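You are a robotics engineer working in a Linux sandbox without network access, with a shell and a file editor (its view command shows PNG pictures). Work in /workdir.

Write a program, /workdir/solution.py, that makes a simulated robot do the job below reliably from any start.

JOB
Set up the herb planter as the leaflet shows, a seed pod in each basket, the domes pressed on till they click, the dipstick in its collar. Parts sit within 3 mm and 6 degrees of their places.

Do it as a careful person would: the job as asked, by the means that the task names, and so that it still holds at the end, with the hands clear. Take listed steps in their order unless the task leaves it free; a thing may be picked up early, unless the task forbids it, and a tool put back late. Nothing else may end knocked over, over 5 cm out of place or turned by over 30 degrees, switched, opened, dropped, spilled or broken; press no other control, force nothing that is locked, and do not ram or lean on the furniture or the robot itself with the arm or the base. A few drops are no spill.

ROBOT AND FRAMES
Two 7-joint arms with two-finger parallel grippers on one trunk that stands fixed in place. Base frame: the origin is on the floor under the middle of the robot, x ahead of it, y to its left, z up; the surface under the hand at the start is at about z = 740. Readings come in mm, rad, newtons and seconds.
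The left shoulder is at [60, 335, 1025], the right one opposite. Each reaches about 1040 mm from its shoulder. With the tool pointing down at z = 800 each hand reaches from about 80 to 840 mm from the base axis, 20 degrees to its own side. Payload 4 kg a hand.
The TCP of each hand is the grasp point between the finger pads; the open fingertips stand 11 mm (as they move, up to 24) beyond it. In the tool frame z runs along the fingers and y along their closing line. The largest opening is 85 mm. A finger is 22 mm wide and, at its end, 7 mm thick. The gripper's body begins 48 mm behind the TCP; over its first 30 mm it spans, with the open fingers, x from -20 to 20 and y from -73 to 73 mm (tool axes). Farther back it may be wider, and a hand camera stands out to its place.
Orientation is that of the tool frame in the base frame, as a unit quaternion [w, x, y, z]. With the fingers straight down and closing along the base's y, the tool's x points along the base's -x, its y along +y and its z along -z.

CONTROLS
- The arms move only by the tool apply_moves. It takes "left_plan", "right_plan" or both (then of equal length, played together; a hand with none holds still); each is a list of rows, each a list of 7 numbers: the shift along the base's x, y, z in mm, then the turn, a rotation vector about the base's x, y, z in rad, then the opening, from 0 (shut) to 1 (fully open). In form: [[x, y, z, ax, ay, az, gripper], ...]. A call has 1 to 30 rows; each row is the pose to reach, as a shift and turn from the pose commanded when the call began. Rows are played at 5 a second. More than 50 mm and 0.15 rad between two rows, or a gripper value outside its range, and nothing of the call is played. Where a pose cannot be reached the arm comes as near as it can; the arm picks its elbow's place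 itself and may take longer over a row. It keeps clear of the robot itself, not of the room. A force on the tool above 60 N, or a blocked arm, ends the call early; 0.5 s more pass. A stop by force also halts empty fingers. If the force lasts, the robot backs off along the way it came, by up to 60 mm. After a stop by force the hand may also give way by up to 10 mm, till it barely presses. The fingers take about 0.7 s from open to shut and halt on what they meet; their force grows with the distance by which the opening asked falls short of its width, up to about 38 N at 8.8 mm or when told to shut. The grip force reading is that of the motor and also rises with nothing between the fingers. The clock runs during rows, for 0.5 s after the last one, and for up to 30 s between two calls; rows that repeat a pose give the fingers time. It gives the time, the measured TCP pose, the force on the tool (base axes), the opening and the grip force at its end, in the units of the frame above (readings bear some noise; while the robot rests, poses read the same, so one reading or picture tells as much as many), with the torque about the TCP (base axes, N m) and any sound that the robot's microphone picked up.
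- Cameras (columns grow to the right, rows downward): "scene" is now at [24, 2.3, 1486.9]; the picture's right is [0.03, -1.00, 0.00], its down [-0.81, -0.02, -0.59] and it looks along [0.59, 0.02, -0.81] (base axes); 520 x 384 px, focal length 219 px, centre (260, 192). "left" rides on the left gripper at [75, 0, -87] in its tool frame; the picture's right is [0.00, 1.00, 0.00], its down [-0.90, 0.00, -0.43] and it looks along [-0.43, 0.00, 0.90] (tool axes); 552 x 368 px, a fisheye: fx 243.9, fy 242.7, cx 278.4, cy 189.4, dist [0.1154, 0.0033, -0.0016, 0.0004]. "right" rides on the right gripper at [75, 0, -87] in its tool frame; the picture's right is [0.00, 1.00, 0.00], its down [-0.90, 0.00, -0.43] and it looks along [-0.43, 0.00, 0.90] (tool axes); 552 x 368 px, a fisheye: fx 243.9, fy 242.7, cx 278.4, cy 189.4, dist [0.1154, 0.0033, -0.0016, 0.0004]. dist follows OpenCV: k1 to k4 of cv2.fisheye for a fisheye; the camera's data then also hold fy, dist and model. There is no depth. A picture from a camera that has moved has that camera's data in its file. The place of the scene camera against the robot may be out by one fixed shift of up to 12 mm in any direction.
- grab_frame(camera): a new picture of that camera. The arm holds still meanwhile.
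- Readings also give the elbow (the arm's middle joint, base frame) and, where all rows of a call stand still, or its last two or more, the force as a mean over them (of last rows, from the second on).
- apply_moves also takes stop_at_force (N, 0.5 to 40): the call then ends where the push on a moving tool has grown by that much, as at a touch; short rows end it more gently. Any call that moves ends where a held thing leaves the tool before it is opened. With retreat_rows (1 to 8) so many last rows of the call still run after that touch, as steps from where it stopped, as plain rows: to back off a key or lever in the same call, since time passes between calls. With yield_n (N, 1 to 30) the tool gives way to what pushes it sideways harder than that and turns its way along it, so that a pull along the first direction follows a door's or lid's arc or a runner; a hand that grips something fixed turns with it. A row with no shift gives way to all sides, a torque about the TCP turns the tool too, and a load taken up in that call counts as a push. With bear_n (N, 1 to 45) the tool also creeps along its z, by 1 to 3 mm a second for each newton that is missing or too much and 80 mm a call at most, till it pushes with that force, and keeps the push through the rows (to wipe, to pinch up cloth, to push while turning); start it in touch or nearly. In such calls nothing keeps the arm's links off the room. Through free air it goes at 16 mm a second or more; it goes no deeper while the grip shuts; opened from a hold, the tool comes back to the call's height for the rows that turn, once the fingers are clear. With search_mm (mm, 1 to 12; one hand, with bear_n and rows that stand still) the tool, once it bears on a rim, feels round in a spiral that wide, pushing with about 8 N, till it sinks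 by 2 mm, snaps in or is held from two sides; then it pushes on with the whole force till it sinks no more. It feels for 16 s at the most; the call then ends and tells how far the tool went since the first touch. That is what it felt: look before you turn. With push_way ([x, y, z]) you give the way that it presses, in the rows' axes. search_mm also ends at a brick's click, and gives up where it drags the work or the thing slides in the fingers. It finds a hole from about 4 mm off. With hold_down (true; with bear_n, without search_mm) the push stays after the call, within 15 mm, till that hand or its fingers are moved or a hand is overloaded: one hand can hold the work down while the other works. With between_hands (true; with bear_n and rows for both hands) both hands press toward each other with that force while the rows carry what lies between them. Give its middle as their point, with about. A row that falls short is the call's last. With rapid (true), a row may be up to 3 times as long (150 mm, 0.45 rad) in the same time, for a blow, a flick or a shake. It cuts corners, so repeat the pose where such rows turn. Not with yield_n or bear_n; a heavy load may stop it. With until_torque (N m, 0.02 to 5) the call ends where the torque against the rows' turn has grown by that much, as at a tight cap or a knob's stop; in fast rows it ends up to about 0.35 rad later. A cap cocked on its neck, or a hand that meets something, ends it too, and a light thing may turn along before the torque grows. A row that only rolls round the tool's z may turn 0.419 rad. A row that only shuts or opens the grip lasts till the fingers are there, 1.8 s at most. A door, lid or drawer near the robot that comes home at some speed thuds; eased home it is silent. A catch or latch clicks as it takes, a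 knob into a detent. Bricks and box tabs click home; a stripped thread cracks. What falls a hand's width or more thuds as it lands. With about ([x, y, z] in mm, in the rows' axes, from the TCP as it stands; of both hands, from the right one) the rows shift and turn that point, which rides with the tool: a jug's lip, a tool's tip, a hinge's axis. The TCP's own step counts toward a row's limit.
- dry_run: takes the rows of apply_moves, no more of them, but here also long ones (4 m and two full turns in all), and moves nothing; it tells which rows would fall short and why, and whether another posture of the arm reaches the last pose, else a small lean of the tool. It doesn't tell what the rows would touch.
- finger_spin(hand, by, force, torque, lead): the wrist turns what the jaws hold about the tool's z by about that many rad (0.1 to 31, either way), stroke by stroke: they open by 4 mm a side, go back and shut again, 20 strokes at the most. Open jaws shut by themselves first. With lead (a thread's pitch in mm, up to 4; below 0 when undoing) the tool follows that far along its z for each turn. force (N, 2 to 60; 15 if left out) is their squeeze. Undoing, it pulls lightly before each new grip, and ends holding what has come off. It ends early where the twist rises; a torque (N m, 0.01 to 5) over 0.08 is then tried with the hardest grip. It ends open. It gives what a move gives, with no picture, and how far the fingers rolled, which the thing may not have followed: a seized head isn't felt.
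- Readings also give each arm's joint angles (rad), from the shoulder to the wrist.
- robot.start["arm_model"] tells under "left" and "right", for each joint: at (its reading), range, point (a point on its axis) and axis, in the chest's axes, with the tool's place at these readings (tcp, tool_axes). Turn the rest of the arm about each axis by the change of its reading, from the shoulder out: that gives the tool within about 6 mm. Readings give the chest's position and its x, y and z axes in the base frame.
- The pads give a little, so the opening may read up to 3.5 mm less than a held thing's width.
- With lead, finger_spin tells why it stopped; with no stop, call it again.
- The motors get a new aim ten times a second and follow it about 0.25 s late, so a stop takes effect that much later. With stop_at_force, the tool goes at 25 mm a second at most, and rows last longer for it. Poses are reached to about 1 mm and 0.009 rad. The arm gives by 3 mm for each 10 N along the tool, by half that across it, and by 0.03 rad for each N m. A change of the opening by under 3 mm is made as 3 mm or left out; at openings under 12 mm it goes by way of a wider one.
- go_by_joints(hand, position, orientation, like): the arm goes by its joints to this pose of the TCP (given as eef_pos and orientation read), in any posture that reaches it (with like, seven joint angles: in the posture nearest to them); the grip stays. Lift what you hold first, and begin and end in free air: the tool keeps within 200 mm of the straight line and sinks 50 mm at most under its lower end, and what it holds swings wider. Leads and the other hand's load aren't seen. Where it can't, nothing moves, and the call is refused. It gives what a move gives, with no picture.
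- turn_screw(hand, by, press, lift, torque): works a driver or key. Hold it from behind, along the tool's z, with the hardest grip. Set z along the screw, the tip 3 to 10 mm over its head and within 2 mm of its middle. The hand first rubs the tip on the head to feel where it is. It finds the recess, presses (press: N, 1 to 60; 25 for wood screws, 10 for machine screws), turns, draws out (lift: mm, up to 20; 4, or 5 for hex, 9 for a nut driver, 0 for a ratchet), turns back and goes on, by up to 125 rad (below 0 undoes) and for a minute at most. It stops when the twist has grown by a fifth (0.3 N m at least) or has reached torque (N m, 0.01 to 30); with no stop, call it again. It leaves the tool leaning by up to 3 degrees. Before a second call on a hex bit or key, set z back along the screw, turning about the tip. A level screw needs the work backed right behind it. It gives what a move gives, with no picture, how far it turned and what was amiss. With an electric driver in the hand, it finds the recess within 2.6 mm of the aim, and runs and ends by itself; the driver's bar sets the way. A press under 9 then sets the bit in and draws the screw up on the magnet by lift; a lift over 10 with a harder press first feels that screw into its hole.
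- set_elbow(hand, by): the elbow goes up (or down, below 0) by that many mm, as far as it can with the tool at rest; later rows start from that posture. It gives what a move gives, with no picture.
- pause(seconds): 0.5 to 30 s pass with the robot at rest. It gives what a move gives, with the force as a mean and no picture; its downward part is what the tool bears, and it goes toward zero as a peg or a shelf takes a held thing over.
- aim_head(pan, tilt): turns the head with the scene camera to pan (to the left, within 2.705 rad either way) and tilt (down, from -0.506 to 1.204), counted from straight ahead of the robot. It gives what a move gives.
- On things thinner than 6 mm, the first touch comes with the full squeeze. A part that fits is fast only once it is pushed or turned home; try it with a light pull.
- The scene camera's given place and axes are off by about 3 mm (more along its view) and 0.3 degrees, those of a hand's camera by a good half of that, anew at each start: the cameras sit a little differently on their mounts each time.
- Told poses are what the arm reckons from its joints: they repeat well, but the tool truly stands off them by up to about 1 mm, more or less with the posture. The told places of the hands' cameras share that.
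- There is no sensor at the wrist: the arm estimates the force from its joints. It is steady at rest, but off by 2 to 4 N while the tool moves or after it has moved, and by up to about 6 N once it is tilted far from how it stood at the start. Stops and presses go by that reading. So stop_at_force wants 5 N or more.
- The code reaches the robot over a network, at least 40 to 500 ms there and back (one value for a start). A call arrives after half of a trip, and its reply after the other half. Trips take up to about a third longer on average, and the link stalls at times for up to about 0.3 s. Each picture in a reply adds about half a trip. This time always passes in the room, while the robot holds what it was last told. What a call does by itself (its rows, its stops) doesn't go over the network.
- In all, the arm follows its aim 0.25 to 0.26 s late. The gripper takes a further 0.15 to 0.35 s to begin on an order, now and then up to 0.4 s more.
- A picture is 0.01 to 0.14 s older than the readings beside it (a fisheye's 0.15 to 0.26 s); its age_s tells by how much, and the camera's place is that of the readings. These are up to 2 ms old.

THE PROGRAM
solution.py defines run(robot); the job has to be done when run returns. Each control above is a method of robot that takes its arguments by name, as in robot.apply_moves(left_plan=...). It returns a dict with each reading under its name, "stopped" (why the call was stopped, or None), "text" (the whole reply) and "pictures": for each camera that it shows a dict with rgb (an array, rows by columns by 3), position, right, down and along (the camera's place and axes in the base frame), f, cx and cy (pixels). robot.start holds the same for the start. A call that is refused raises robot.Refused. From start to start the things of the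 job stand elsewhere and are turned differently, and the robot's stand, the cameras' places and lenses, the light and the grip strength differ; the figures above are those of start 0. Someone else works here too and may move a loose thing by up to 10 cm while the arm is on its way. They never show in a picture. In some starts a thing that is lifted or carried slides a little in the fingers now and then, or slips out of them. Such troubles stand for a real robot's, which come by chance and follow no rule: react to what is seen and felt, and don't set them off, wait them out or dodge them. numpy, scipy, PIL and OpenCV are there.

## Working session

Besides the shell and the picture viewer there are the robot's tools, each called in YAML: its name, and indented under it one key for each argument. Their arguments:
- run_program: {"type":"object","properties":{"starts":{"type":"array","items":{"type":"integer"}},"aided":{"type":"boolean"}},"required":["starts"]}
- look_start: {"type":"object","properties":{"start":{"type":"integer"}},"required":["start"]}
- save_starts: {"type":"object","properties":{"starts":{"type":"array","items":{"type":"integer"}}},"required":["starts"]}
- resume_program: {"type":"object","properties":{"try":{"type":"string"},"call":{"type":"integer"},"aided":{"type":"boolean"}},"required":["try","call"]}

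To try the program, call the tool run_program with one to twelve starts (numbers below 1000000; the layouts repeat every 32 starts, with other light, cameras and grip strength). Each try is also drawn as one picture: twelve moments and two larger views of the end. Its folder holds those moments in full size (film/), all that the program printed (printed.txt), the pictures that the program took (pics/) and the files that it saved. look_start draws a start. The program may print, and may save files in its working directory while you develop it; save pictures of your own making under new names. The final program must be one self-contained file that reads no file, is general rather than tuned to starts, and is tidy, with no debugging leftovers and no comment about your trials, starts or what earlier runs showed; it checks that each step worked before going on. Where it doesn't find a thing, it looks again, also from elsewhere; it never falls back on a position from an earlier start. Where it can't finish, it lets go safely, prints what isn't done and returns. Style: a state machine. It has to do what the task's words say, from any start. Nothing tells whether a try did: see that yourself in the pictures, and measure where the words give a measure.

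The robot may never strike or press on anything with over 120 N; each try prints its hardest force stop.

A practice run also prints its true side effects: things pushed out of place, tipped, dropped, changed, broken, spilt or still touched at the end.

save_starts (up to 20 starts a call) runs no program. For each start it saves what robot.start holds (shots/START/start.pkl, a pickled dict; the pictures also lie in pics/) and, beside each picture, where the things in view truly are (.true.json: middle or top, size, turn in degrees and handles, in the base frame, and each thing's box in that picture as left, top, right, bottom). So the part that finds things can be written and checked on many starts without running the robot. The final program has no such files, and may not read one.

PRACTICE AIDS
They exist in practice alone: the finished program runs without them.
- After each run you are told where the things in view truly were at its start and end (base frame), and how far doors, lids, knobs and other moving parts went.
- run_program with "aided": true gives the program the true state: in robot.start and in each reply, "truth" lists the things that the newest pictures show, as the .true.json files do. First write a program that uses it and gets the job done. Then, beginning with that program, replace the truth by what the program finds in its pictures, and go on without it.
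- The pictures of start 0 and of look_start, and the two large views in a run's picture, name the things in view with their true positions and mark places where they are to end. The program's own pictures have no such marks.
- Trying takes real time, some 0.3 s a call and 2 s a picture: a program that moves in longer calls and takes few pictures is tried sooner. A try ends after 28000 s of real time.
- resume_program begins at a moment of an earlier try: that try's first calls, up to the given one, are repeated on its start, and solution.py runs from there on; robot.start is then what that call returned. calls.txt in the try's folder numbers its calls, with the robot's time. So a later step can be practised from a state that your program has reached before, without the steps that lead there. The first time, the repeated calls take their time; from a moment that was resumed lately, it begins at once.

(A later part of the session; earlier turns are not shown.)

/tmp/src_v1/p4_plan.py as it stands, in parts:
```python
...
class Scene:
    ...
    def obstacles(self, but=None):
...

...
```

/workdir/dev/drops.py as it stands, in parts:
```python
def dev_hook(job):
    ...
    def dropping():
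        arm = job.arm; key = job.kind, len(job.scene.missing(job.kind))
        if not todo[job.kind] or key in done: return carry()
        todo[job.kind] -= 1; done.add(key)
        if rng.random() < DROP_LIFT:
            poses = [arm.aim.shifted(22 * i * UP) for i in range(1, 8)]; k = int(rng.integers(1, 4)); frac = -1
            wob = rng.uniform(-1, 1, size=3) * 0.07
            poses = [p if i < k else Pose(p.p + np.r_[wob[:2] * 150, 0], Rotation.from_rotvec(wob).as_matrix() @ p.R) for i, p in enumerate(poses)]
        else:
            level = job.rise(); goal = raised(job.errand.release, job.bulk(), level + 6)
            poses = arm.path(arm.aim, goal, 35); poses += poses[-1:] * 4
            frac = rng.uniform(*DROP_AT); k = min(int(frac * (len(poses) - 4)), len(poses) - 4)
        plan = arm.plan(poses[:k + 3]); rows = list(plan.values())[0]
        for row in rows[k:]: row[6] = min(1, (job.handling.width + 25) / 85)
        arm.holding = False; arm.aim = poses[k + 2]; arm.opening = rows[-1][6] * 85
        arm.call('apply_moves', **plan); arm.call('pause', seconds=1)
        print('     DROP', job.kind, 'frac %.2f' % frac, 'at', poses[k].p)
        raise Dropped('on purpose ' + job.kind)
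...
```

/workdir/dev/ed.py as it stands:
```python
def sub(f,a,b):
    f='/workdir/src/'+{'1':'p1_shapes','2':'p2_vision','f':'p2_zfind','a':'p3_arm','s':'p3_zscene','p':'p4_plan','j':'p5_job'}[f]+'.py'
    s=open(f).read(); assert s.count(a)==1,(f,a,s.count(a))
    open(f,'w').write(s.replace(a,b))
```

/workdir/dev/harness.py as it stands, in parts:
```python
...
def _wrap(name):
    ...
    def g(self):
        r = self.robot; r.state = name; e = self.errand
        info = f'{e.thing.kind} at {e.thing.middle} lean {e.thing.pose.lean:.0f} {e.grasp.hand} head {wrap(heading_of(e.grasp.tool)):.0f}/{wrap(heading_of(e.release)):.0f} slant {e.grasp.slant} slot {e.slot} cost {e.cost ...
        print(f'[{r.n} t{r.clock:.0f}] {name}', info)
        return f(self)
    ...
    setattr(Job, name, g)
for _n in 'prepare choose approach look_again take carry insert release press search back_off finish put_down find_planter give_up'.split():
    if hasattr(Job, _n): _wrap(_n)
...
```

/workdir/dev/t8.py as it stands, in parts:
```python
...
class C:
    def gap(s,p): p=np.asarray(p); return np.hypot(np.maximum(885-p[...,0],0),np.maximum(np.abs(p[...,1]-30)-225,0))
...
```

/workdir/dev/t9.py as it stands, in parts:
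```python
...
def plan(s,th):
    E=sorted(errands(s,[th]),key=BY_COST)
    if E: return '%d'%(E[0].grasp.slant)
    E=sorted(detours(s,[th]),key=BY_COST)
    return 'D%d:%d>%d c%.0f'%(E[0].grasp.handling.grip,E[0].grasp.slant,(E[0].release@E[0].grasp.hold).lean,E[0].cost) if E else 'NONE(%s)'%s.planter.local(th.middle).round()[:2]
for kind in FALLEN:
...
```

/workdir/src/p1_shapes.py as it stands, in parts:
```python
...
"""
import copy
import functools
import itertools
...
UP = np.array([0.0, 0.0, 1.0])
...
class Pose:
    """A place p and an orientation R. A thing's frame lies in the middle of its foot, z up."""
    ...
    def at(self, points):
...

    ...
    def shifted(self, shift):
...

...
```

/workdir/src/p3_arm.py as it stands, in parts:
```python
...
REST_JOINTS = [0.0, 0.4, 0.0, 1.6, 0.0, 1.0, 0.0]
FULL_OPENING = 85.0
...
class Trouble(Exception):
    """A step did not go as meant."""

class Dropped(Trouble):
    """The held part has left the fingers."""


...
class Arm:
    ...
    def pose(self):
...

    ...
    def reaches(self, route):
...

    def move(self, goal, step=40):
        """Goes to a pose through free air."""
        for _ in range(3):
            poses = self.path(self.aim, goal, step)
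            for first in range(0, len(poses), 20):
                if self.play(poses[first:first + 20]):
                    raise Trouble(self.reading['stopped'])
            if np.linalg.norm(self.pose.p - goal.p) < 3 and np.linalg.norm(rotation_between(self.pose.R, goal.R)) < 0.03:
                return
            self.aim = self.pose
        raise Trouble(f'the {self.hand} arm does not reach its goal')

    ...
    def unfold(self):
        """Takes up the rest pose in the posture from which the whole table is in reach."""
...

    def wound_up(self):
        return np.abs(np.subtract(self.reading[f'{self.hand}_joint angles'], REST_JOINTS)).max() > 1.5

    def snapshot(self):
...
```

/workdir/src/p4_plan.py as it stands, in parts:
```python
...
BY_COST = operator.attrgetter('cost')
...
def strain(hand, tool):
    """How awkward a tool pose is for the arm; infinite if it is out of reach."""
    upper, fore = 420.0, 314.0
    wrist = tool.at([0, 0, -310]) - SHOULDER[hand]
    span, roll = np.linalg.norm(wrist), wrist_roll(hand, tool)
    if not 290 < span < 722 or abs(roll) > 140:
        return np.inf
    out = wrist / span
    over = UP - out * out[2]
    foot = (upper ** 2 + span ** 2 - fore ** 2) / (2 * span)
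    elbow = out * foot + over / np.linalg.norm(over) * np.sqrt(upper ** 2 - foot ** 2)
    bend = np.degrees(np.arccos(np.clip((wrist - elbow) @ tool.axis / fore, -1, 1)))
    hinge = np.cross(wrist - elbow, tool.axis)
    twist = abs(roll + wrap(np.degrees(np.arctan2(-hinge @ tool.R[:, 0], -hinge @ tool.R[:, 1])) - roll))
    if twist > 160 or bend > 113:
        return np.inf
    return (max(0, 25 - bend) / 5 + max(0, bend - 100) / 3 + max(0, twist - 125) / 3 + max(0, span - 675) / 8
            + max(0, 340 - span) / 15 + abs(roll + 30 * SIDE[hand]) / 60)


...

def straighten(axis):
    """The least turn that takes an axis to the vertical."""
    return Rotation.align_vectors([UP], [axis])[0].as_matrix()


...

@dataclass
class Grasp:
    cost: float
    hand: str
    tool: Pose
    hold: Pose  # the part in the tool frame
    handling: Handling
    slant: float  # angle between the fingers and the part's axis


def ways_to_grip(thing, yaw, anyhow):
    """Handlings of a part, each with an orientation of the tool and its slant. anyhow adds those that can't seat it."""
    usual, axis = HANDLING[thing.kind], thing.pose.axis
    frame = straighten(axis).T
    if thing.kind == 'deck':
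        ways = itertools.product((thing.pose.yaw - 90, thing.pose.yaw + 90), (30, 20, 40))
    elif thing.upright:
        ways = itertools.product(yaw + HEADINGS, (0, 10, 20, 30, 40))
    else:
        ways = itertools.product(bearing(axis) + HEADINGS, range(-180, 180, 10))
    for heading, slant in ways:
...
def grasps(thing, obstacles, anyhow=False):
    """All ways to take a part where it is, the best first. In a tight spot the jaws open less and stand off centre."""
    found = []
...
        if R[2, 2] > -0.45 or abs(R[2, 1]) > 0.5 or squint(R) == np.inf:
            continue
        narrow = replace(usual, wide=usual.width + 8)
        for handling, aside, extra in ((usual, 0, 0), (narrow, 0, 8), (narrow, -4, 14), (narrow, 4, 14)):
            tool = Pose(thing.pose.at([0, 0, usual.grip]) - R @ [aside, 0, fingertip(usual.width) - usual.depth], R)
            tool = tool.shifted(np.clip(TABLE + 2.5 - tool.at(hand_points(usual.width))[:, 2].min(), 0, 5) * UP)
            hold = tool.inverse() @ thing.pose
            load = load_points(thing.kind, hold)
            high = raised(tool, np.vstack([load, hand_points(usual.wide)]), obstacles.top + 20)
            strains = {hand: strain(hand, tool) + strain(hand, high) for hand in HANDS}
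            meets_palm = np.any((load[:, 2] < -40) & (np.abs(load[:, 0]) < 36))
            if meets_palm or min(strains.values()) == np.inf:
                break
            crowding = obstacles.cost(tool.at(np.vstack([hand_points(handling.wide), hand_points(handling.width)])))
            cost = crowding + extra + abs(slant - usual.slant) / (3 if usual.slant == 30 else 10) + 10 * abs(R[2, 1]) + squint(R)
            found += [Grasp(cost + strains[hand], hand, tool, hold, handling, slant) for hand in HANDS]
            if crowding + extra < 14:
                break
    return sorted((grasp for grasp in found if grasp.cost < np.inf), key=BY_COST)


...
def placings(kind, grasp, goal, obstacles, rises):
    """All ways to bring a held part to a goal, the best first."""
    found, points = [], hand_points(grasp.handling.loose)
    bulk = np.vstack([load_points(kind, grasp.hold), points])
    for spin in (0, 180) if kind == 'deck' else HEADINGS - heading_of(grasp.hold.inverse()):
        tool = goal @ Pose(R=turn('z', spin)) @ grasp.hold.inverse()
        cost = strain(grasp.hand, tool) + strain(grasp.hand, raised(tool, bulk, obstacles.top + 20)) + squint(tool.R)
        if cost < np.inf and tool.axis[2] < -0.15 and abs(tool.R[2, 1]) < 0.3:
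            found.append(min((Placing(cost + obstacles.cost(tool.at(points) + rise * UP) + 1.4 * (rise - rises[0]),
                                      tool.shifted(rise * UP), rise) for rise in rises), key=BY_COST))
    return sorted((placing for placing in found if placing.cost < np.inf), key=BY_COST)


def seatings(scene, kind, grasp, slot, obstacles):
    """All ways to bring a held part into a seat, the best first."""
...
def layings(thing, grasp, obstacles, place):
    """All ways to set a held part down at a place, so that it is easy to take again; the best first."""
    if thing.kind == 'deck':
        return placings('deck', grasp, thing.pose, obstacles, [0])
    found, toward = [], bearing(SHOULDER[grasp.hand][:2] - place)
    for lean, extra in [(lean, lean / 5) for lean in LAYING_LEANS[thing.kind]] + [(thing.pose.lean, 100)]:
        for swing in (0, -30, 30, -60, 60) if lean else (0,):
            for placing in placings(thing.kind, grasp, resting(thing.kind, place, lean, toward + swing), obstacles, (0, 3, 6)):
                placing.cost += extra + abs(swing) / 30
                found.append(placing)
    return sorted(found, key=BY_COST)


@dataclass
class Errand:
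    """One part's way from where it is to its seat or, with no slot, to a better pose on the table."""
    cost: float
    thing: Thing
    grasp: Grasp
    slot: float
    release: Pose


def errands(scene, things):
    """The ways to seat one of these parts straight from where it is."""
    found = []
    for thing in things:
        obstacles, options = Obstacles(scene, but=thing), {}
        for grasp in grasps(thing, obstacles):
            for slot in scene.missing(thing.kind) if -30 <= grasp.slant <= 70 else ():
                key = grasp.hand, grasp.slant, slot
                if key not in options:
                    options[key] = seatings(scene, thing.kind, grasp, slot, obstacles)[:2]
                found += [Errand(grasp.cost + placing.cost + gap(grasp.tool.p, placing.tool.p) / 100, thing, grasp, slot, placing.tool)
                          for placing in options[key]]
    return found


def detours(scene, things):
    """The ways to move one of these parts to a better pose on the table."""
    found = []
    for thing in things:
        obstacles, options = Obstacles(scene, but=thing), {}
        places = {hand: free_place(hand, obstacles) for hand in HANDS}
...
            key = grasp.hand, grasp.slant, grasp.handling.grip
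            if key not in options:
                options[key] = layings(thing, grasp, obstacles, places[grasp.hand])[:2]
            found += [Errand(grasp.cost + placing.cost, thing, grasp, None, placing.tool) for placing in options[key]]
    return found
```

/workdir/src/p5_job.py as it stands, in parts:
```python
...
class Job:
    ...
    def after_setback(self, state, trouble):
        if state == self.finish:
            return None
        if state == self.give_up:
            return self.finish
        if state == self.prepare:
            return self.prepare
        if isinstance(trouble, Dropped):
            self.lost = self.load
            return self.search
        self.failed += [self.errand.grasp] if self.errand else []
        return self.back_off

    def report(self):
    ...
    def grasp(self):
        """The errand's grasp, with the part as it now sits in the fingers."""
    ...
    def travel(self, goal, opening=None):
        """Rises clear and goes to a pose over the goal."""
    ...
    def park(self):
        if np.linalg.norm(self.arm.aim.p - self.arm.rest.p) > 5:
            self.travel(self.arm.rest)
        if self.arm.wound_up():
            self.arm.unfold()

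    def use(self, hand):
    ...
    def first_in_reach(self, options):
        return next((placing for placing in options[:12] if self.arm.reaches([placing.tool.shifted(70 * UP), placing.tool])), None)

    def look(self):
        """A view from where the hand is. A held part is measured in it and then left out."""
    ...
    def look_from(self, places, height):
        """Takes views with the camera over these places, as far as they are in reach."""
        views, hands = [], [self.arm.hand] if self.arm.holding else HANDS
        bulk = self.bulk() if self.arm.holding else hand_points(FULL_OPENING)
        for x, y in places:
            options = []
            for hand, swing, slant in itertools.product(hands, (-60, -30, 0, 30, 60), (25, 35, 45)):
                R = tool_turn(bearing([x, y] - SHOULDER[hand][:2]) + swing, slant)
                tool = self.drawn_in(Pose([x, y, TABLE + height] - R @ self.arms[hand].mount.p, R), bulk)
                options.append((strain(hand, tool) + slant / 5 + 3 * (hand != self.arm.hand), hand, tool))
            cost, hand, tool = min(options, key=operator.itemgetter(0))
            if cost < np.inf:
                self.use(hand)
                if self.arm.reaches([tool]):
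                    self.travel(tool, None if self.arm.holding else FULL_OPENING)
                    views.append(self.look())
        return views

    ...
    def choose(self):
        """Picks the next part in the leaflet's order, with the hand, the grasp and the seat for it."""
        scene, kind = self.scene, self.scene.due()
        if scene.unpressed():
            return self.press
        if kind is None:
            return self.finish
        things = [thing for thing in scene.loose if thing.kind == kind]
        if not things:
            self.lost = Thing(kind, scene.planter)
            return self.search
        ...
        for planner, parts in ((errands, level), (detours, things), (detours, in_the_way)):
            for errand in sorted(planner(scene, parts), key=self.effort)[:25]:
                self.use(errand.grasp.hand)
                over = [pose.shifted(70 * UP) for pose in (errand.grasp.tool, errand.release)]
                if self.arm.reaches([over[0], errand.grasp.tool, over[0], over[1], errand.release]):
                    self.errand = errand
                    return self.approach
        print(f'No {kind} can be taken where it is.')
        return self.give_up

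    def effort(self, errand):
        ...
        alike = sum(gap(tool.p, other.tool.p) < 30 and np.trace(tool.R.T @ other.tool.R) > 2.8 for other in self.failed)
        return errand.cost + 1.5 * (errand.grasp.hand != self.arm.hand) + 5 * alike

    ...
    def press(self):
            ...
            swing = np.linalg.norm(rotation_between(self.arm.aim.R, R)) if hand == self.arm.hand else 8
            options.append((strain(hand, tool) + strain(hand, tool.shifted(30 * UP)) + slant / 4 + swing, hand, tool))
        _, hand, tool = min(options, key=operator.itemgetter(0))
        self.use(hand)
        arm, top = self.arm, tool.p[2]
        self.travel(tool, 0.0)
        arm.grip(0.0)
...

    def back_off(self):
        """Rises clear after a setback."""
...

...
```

```bash
cd /workdir/dev && python - <<'E'
from ed import sub
sub('p',"np.arctan2(-hinge @ tool.R[:, 0], -hinge @ tool.R[:, 1])","np.arctan2(hinge @ tool.R[:, 0], -hinge @ tool.R[:, 1])")
# options
sub('p','''@dataclass
class Placing:
    cost: float
    tool: Pose
    rise: float  # how high over its goal the part is let go
''','''@dataclass
class Option:
    """A way for a hand through some tool poses."""
    cost: float
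    hand: str
    route: list

    @property
    def tool(self):
        return self.route[-1]


def from_above(tool):
    return [tool.shifted(70 * UP), tool]


@dataclass
class Placing(Option):
    rise: float  # how high over its goal the part is let go
''')
sub('p','''            found.append(min((Placing(cost + obstacles.cost(tool.at(points) + rise * UP) + 1.4 * (rise - rises[0]),
                                      tool.shifted(rise * UP), rise) for rise in rises), key=BY_COST))''',
'''            found.append(min((Placing(cost + obstacles.cost(tool.at(points) + rise * UP) + 1.4 * (rise - rises[0]), grasp.hand,
                                      from_above(tool.shifted(rise * UP)), rise) for rise in rises), key=BY_COST))''')
sub('p','''class Errand:
    """One part's way from where it is to its seat or, with no slot, to a better pose on the table."""
    cost: float
    thing: Thing
    grasp: Grasp
    slot: float
    release: Pose
''','''class Errand(Option):
    """One part's way from where it is to its seat or, with no slot, to a better pose on the table."""
    thing: Thing
    grasp: Grasp
    slot: float


def join(thing, grasp, placing, slot=None):
    cost = grasp.cost + placing.cost + gap(grasp.tool.p, placing.tool.p) / 100
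    over, there = from_above(grasp.tool)
    return Errand(cost, grasp.hand, [over, there, over] + placing.route, thing, grasp, slot)
''')
sub('p','''                found += [Errand(grasp.cost + placing.cost + gap(grasp.tool.p, placing.tool.p) / 100, thing, grasp, slot, placing.tool)
                          for placing in options[key]]''','''                found += [join(thing, grasp, placing, slot) for placing in options[key]]''')
sub('p',"[Errand(grasp.cost + placing.cost, thing, grasp, None, placing.tool) for placing in options[key]]","[join(thing, grasp, placing) for placing in options[key]]")
sub('p',"seatings(scene, thing.kind, grasp, slot, obstacles)[:2]","seatings(scene, thing.kind, grasp, slot, obstacles)[:3]")
sub('p',"places[grasp.hand])[:2]","places[grasp.hand])[:4]")
# arm
sub('a','''class Dropped(Trouble):''','''class OutOfReach(Trouble):
    """The arm has fallen short of its goal."""


class Dropped(Trouble):''')
sub('a',"raise Trouble(f'the {self.hand} arm does not reach its goal')","raise OutOfReach(f'the {self.hand} arm does not reach its goal')")
sub('a','''    def wound_up(self):
        return np.abs(np.subtract(self.reading[f'{self.hand}_joint angles'], REST_JOINTS)).max() > 1.5
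''','''    def at_rest(self):
        """Tells whether the arm is in its rest pose and not wound up."""
        wound = np.abs(np.subtract(self.reading[f'{self.hand}_joint angles'], REST_JOINTS)).max() > 1.2
        return np.linalg.norm(self.pose.p - self.rest.p) < 5 and not wound
''')
sub('1',"import copy\n","import contextlib\nimport copy\n")
# job
sub('j','''        if np.linalg.norm(self.arm.aim.p - self.arm.rest.p) > 5:
            self.travel(self.arm.rest)
        if self.arm.wound_up():
            self.arm.unfold()
''','''        """Takes the arm to its rest pose, by its joints where it has wound itself up."""
        arm = self.arm
        if not arm.at_rest():
            with contextlib.suppress(OutOfReach):
                self.travel(arm.rest)
        if not arm.at_rest():
            with contextlib.suppress(OutOfReach):
                arm.move(Pose(arm.rest.p, arm.aim.R))
            arm.unfold()
''')
sub('j','''        return next((placing for placing in options[:12] if self.arm.reaches([placing.tool.shifted(70 * UP), placing.tool])), None)
''','''        """The first of these options that its arm can follow, as it stands or from its rest pose."""
        for count in (6, 100) if options else ():
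            for option in options[:count]:
                self.use(option.hand)
                if self.arm.reaches(option.route):
                    return option
            self.park()
        return None
''')
sub('j','''                options.append((strain(hand, tool) + slant / 5 + 3 * (hand != self.arm.hand), hand, tool))
            cost, hand, tool = min(options, key=operator.itemgetter(0))
            if cost < np.inf:
                self.use(hand)
                if self.arm.reaches([tool]):
                    self.travel(tool, None if self.arm.holding else FULL_OPENING)
                    views.append(self.look())
''','''                options.append(Option(strain(hand, tool) + slant / 5 + 3 * (hand != self.arm.hand), hand, [tool]))
            if option := self.first_in_reach(ranked(options)):
                self.travel(option.tool, None if self.arm.holding else FULL_OPENING)
                views.append(self.look())
''')
sub('j','''            for errand in sorted(planner(scene, parts), key=self.effort)[:25]:
                self.use(errand.grasp.hand)
                over = [pose.shifted(70 * UP) for pose in (errand.grasp.tool, errand.release)]
                if self.arm.reaches([over[0], errand.grasp.tool, over[0], over[1], errand.release]):
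                    self.errand = errand
                    return self.approach
''','''            if errand := self.first_in_reach(sorted(planner(scene, parts), key=self.effort)):
                self.errand = errand
                return self.approach
''')
sub('j',"1.5 * (errand.grasp.hand != self.arm.hand)","1.5 * (errand.hand != self.arm.hand)")
sub('j','''            options.append((strain(hand, tool) + strain(hand, tool.shifted(30 * UP)) + slant / 4 + swing, hand, tool))
        _, hand, tool = min(options, key=operator.itemgetter(0))
        self.use(hand)
        arm, top = self.arm, tool.p[2]
''','''            route = [tool.shifted(45 * UP), tool]
            options.append(Option(sum(strain(hand, pose) for pose in route) + slant / 4 + swing, hand, route))
        option = self.first_in_reach(ranked(options))
        if not option:
            raise OutOfReach('no hand reaches the dome')
        arm, tool, top = self.arm, option.tool, option.tool.p[2]
''')
sub('j','''        self.failed += [self.errand.grasp] if self.errand else []
        return self.back_off
''','''        self.failed += [self.errand.grasp] if self.errand else []
        return self.unwind if isinstance(trouble, OutOfReach) else self.back_off
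''')
sub('j','''    def back_off(self):''','''    def unwind(self):
        """Starts anew from the rest pose."""
        self.park()
        return self.back_off

    def back_off(self):''')
sub('p','''def straighten(axis):''','''def ranked(options):
    """The options that are possible, the best first."""
    return sorted((option for option in options if option.cost < np.inf), key=BY_COST)


def straighten(axis):''')
sub('p',"    return sorted((grasp for grasp in found if grasp.cost < np.inf), key=BY_COST)","    return ranked(found)")
sub('p',"    return sorted((placing for placing in found if placing.cost < np.inf), key=BY_COST)","    return ranked(found)")
sub('p',"    return sorted(found, key=BY_COST)","    return ranked(found)")
E
sed -i 's/e\.release/e.tool/; s/job.errand.release/job.errand.tool/; s/E\[0\].release/E[0].tool/' harness.py drops.py t8.py t9.py
sed -i "s/find_planter give_up'/find_planter give_up unwind'/; s/print(f'\[{r.n} t{r.clock:.0f}\] {name}', info)/print(f'[{r.n} t{r.clock:.0f}] {name}', info); name in ('take', 'release', 'choose', 'put_down') and print('     joints', self.arm.hand, np.degrees(self.arm.reading[self.arm.hand + '_joint angles']).round(), 'roll %.0f' % wrist_roll(self.arm.hand, self.arm.pose), 'tilt %.0f' % (180 - self.arm.pose.lean))/" harness.py
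timeout 500 python t8.py | cut -c1-230
```

```text
basket 76.6 60 c40 | De10>76 c25 | 60 c37 | -20 c25 | 70 c40 | -30 c55 | -20 c24 | 70 c36 | 60 c32 | -30 c54 | -20 c26 | -30 c29 | 50 c30 | -20 c32 | 70 c52 | 60 c29 2
basket 180 D170>180 c117 | D170>180 c118 | D150>76 c70 | D150>76 c86 | D150>76 c72 | De-160>179 c122 | De-160>180 c122 | D170>180 c120 | D170>180 c118 | De170>180 c118 | De-160>180 c121 | De170>180 c117 | De170>179 c120 | D150>76 
pod 87.2 -30 c32 | 60 c32 | 70 c31 | 70 c60 | 60 c28 | De10>87 c29 | De10>87 c26 | 60 c34 | -30 c59 | -30 c35 | De20>87 c26 | -30 c26 | -30 c56 | De10>87 c26 | -30 c26 | -30 c40 7
pod 180 De-120>87 c62 | De-120>87 c52 | De-120>87 c47 | De-120>87 c54 | De-120>87 c61 | De-120>87 c58 | De-120>87 c55 | De-120>87 c49 | De-120>87 c53 | De-120>87 c50 | De-180>180 c132 | De-120>87 c51 | De-120>87 c56 | De-120>87 c4
dipstick 84.8 70 c38 | De-70>84 c39 | D-70>84 c33 | 60 c24 | 60 c25 | De-80>84 c31 | D80>84 c36 | 70 c40 | 70 c38 | D90>84 c38 | 60 c59 | D-90>84 c37 | D-80>84 c32 | De-100>84 c37 | D90>84 c39 | 70 c25 8
dome 90 -30 c43 | D-80>89 c84 | 60 c35 | -30 c40 | De30>89 c24 | De30>89 c24 | -30 c62 | 60 c37 | De10>89 c33 | -30 c39 | 60 c48 | 60 c32 | 60 c33 | De30>89 c32 | -30 c45 | D-90>89 c73 8
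dome 135 D110>89 c56 | D120>89 c61 | D100>89 c58 | D100>89 c57 | D100>89 c58 | D120>90 c65 | D100>89 c57 | D-80>89 c61 | D110>89 c61 | D100>90 c57 | D110>89 c65 | D-90>89 c67 | D110>90 c56 | D100>90 c61 | D110>89 c65 | D120>90 c65
dome 180 D-120>89 c81 | D-120>89 c79 | D-120>89 c80 | D150>90 c87 | D-120>90 c81 | D-120>90 c81 | D-120>89 c85 | D-120>90 c82 | D-120>89 c83 | D-120>89 c83 | D-120>89 c81 | D-120>89 c86 | D-120>89 c79 | D-120>90 c79 | D-120>89 c86
```

```bash
cd /workdir && wc -l src/*.py && cat src/p4_plan.py
```

```text
  147 src/p1_shapes.py
  189 src/p2_vision.py
  216 src/p2_zfind.py
  179 src/p3_arm.py
  206 src/p3_zscene.py
  263 src/p4_plan.py
  479 src/p5_job.py
 1679 total


# ---------------------------------------------------------------- planning grasps

HEADINGS = np.arange(-180, 180, 15)
BY_COST = operator.attrgetter('cost')
LEAST_ROOM = 1.5
CLUTTER_TOP = TABLE + 270
CLUTTER_SLACK = 25.0  # the clutter's map also holds the ground that it hides
LENGTH = {'basket': 55, 'pod': 64, 'dome': 37}
LOWER_GRIPS = {'basket': [(20, 31)], 'pod': [(32, 25.5), (12, 23.5)], 'dipstick': [(45, 8), (15, 8)]}  # height, width
LAYING_LEANS = {'basket': (0, 76.6), 'pod': (0, 87.2), 'dipstick': (84.8,), 'dome': (0, 20, 36, 90)}


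@functools.lru_cache
def hand_points(opening):
    """Points on the fingers, the gripper's body, the camera and the wrist, in the tool frame."""
    camera = np.array(list(itertools.product((45, 100), (-28, 28), (-125, -74))), float)
    blocks = [(block[:, None] + block).reshape(-1, 3) / 2 for block in gripper_blocks(opening) + [camera]]
    body = lathe((40, -80), (42, -110), (45, -150), (48, -200), (50, -255), (50, -310), steps=12)
    return np.unique(np.vstack(blocks + [body]), axis=0)


def strain(hand, tool):
    """How awkward a tool pose is for the arm; infinite if it is out of reach."""
    upper, fore = 420.0, 314.0
    wrist = tool.at([0, 0, -310]) - SHOULDER[hand]
    span, roll = np.linalg.norm(wrist), wrist_roll(hand, tool)
    if not 290 < span < 722 or abs(roll) > 140:
        return np.inf
    out = wrist / span
    over = UP - out * out[2]
    foot = (upper ** 2 + span ** 2 - fore ** 2) / (2 * span)
    elbow = out * foot + over / np.linalg.norm(over) * np.sqrt(upper ** 2 - foot ** 2)
    bend = np.degrees(np.arccos(np.clip((wrist - elbow) @ tool.axis / fore, -1, 1)))
    hinge = np.cross(wrist - elbow, tool.axis)
    twist = abs(roll + wrap(np.degrees(np.arctan2(hinge @ tool.R[:, 0], -hinge @ tool.R[:, 1])) - roll))
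    if twist > 160 or bend > 113:
        return np.inf
    return (max(0, 25 - bend) / 5 + max(0, bend - 100) / 3 + max(0, twist - 125) / 3 + max(0, span - 675) / 8
            + max(0, 340 - span) / 15 + abs(roll + 30 * SIDE[hand]) / 60)


def squint(R):
    """The cost of a flat view from the hand's camera, which also brings the camera close to the table."""
    dip = np.degrees(np.arcsin(-R[2] @ [-0.43, 0, 0.9]))
    return max(0, 50 - dip) / 3 if dip > 29 else np.inf


class Obstacles:
    """Things as upright prisms with rounded outlines, for measuring the room that a hand has."""

    def __init__(self, scene, but=None):
        self.clutter, self.yaw, rows = scene.clutter, scene.planter.yaw, []
        for thing in (thing for thing in scene.things() if thing is not but):
            box = thing.kind in ('tank', 'deck')
            yaw = thing.pose.yaw if box else bearing(thing.pose.axis)
            for number, body in enumerate(BODIES[thing.kind]):
                points = thing.pose.at(body) @ turn('z', yaw)
                low, high = points.min(axis=0), points.max(axis=0)
                half = (high - low)[:2] / 2
                radius = 0 if box and number == 0 else half.min()
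                rows.append([*(turn('z', yaw) @ (low + high) / 2)[:2], np.radians(yaw), *(half - radius), radius, high[2]])
        self.prisms = np.array(rows)
        self.top = self.prisms[:, -1].max()

    def room(self, points):
        """The least distance of the points from the clutter, from the table and from each thing near them."""
        low = points[points[:, 2] < self.top + 15]
        rooms = [self.clutter.gap(points[points[:, 2] < CLUTTER_TOP]).min(initial=200), points[:, 2].min() - TABLE]
        if len(low):
            near = np.linalg.norm(self.prisms[:, :2] - low[:, :2].mean(axis=0), axis=1) < 300
            x, y, yaw, a, b, radius, top = self.prisms[near].T[..., None]
            dx, dy, dz = low[:, 0] - x, low[:, 1] - y, low[:, 2] - top
            u, v = np.abs(dx * np.cos(yaw) + dy * np.sin(yaw)) - a, np.abs(dy * np.cos(yaw) - dx * np.sin(yaw)) - b
            out = np.hypot(np.maximum(u, 0), np.maximum(v, 0)) + np.minimum(np.maximum(u, v), 0) - radius
            rooms += list(np.where(dz > 0, np.hypot(np.maximum(out, 0), dz), np.maximum(out, dz)).min(axis=1))
        return np.array(rooms)

    def cost(self, points):
        rooms = self.room(points)
        if rooms[0] < -CLUTTER_SLACK or rooms[1:].min() < LEAST_ROOM:
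            return np.inf
        return float(np.sum(np.maximum(13 - np.delete(rooms, 1), 0) ** 2) / 12)


def ranked(options):
    """The options that are possible, the best first."""
    return sorted((option for option in options if option.cost < np.inf), key=BY_COST)


def straighten(axis):
    """The least turn that takes an axis to the vertical."""
    return Rotation.align_vectors([UP], [axis])[0].as_matrix()


def load_points(kind, hold):
    return hold.at(np.vstack(BODIES[kind])[::4])


def raised(tool, points, level):
    """The tool pose, shifted so that the lowest of these points of its frame is at this level."""
    return tool.shifted((level - tool.at(points)[:, 2].min()) * UP)


@dataclass
class Grasp:
    cost: float
    hand: str
    tool: Pose
    hold: Pose  # the part in the tool frame
    handling: Handling
    slant: float  # angle between the fingers and the part's axis


def ways_to_grip(thing, yaw, anyhow):
    """Handlings of a part, each with an orientation of the tool and its slant. anyhow adds those that can't seat it."""
    usual, axis = HANDLING[thing.kind], thing.pose.axis
    frame = straighten(axis).T
    if thing.kind == 'deck':
        ways = itertools.product((thing.pose.yaw - 90, thing.pose.yaw + 90), (30, 20, 40))
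    elif thing.upright:
        ways = itertools.product(yaw + HEADINGS, (0, 10, 20, 30, 40))
    else:
        ways = itertools.product(bearing(axis) + HEADINGS, range(-180, 180, 10))
    for heading, slant in ways:
        R = frame @ tool_turn(heading, slant)
        yield usual, R, slant
        for grip, width in LOWER_GRIPS.get(thing.kind, ()) if anyhow and abs(slant) >= 70 else ():
            yield usual.gripped(grip, width), R, slant
    if anyhow and thing.kind in LENGTH and 60 < thing.pose.lean < 120:
        frame = Rotation.align_vectors([axis], [[axis[0], axis[1], 0]])[0].as_matrix()
        for side, slant in itertools.product((-90, 90), range(-40, 51, 10)):
            yield usual.gripped(LENGTH[thing.kind] / 2, LENGTH[thing.kind]), frame @ tool_turn(bearing(axis) + side, slant), slant


def grasps(thing, obstacles, anyhow=False):
    """All ways to take a part where it is, the best first. In a tight spot the jaws open less and stand off centre."""
    found = []
    for usual, R, slant in ways_to_grip(thing, obstacles.yaw, anyhow):
        if R[2, 2] > -0.45 or abs(R[2, 1]) > 0.5 or squint(R) == np.inf:
            continue
        narrow = replace(usual, wide=usual.width + 8)
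        for handling, aside, extra in ((usual, 0, 0), (narrow, 0, 8), (narrow, -4, 14), (narrow, 4, 14)):
            tool = Pose(thing.pose.at([0, 0, usual.grip]) - R @ [aside, 0, fingertip(usual.width) - usual.depth], R)
            tool = tool.shifted(np.clip(TABLE + 2.5 - tool.at(hand_points(usual.width))[:, 2].min(), 0, 5) * UP)
            hold = tool.inverse() @ thing.pose
            load = load_points(thing.kind, hold)
            high = raised(tool, np.vstack([load, hand_points(usual.wide)]), obstacles.top + 20)
            strains = {hand: strain(hand, tool) + strain(hand, high) for hand in HANDS}
            meets_palm = np.any((load[:, 2] < -40) & (np.abs(load[:, 0]) < 36))
            if meets_palm or min(strains.values()) == np.inf:
                break
            crowding = obstacles.cost(tool.at(np.vstack([hand_points(handling.wide), hand_points(handling.width)])))
            cost = crowding + extra + abs(slant - usual.slant) / (3 if usual.slant == 30 else 10) + 10 * abs(R[2, 1]) + squint(R)
            found += [Grasp(cost + strains[hand], hand, tool, hold, handling, slant) for hand in HANDS]
            if crowding + extra < 14:
                break
    return ranked(found)


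@dataclass
class Option:
    """A way for a hand through some tool poses."""
    cost: float
    hand: str
    route: list

    @property
    def tool(self):
        return self.route[-1]


def from_above(tool):
    return [tool.shifted(70 * UP), tool]


@dataclass
class Placing(Option):
    rise: float  # how high over its goal the part is let go


def placings(kind, grasp, goal, obstacles, rises):
    """All ways to bring a held part to a goal, the best first."""
    found, points = [], hand_points(grasp.handling.loose)
    bulk = np.vstack([load_points(kind, grasp.hold), points])
    for spin in (0, 180) if kind == 'deck' else HEADINGS - heading_of(grasp.hold.inverse()):
        tool = goal @ Pose(R=turn('z', spin)) @ grasp.hold.inverse()
        cost = strain(grasp.hand, tool) + strain(grasp.hand, raised(tool, bulk, obstacles.top + 20)) + squint(tool.R)
        if cost < np.inf and tool.axis[2] < -0.15 and abs(tool.R[2, 1]) < 0.3:
            found.append(min((Placing(cost + obstacles.cost(tool.at(points) + rise * UP) + 1.4 * (rise - rises[0]), grasp.hand,
                                      from_above(tool.shifted(rise * UP)), rise) for rise in rises), key=BY_COST))
    return ranked(found)


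def seatings(scene, kind, grasp, slot, obstacles):
    """All ways to bring a held part into a seat, the best first."""
    least = HANDLING[kind].release
    rises = [least + extra for extra in ((0,) if least < 0 else (0, 4, 8))]
    return placings(kind, grasp, scene.seat(kind, slot), obstacles, rises)


def free_place(hand, obstacles):
    """The most open place of the table in easy reach of a hand."""
    def cost(place):
        room = np.delete(obstacles.room(np.array([[*place, TABLE]])), 1).min()
        return max(0, 130 - room) + gap(place, (560, 280 * SIDE[hand])) / 8
    return min(itertools.product(range(400, 721, 32), SIDE[hand] * np.arange(0, 480, 32)), key=cost)


def layings(thing, grasp, obstacles, place):
    """All ways to set a held part down at a place, so that it is easy to take again; the best first."""
    if thing.kind == 'deck':
        return placings('deck', grasp, thing.pose, obstacles, [0])
    found, toward = [], bearing(SHOULDER[grasp.hand][:2] - place)
    for lean, extra in [(lean, lean / 5) for lean in LAYING_LEANS[thing.kind]] + [(thing.pose.lean, 100)]:
        for swing in (0, -30, 30, -60, 60) if lean else (0,):
            for placing in placings(thing.kind, grasp, resting(thing.kind, place, lean, toward + swing), obstacles, (0, 3, 6)):
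                placing.cost += extra + abs(swing) / 30
                found.append(placing)
    return ranked(found)


@dataclass
class Errand(Option):
    """One part's way from where it is to its seat or, with no slot, to a better pose on the table."""
    thing: Thing
    grasp: Grasp
    slot: float


def join(thing, grasp, placing, slot=None):
    cost = grasp.cost + placing.cost + gap(grasp.tool.p, placing.tool.p) / 100
    over, there = from_above(grasp.tool)
    return Errand(cost, grasp.hand, [over, there, over] + placing.route, thing, grasp, slot)


def errands(scene, things):
    """The ways to seat one of these parts straight from where it is."""
    found = []
    for thing in things:
        obstacles, options = Obstacles(scene, but=thing), {}
        for grasp in grasps(thing, obstacles):
            for slot in scene.missing(thing.kind) if -30 <= grasp.slant <= 70 else ():
                key = grasp.hand, grasp.slant, slot
                if key not in options:
                    options[key] = seatings(scene, thing.kind, grasp, slot, obstacles)[:3]
                found += [join(thing, grasp, placing, slot) for placing in options[key]]
    return found


def detours(scene, things):
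    """The ways to move one of these parts to a better pose on the table."""
    found = []
    for thing in things:
        obstacles, options = Obstacles(scene, but=thing), {}
        places = {hand: free_place(hand, obstacles) for hand in HANDS}
        for grasp in grasps(thing, obstacles, anyhow=True):
            key = grasp.hand, grasp.slant, grasp.handling.grip
            if key not in options:
                options[key] = layings(thing, grasp, obstacles, places[grasp.hand])[:4]
            found += [join(thing, grasp, placing) for placing in options[key]]
    return found
```

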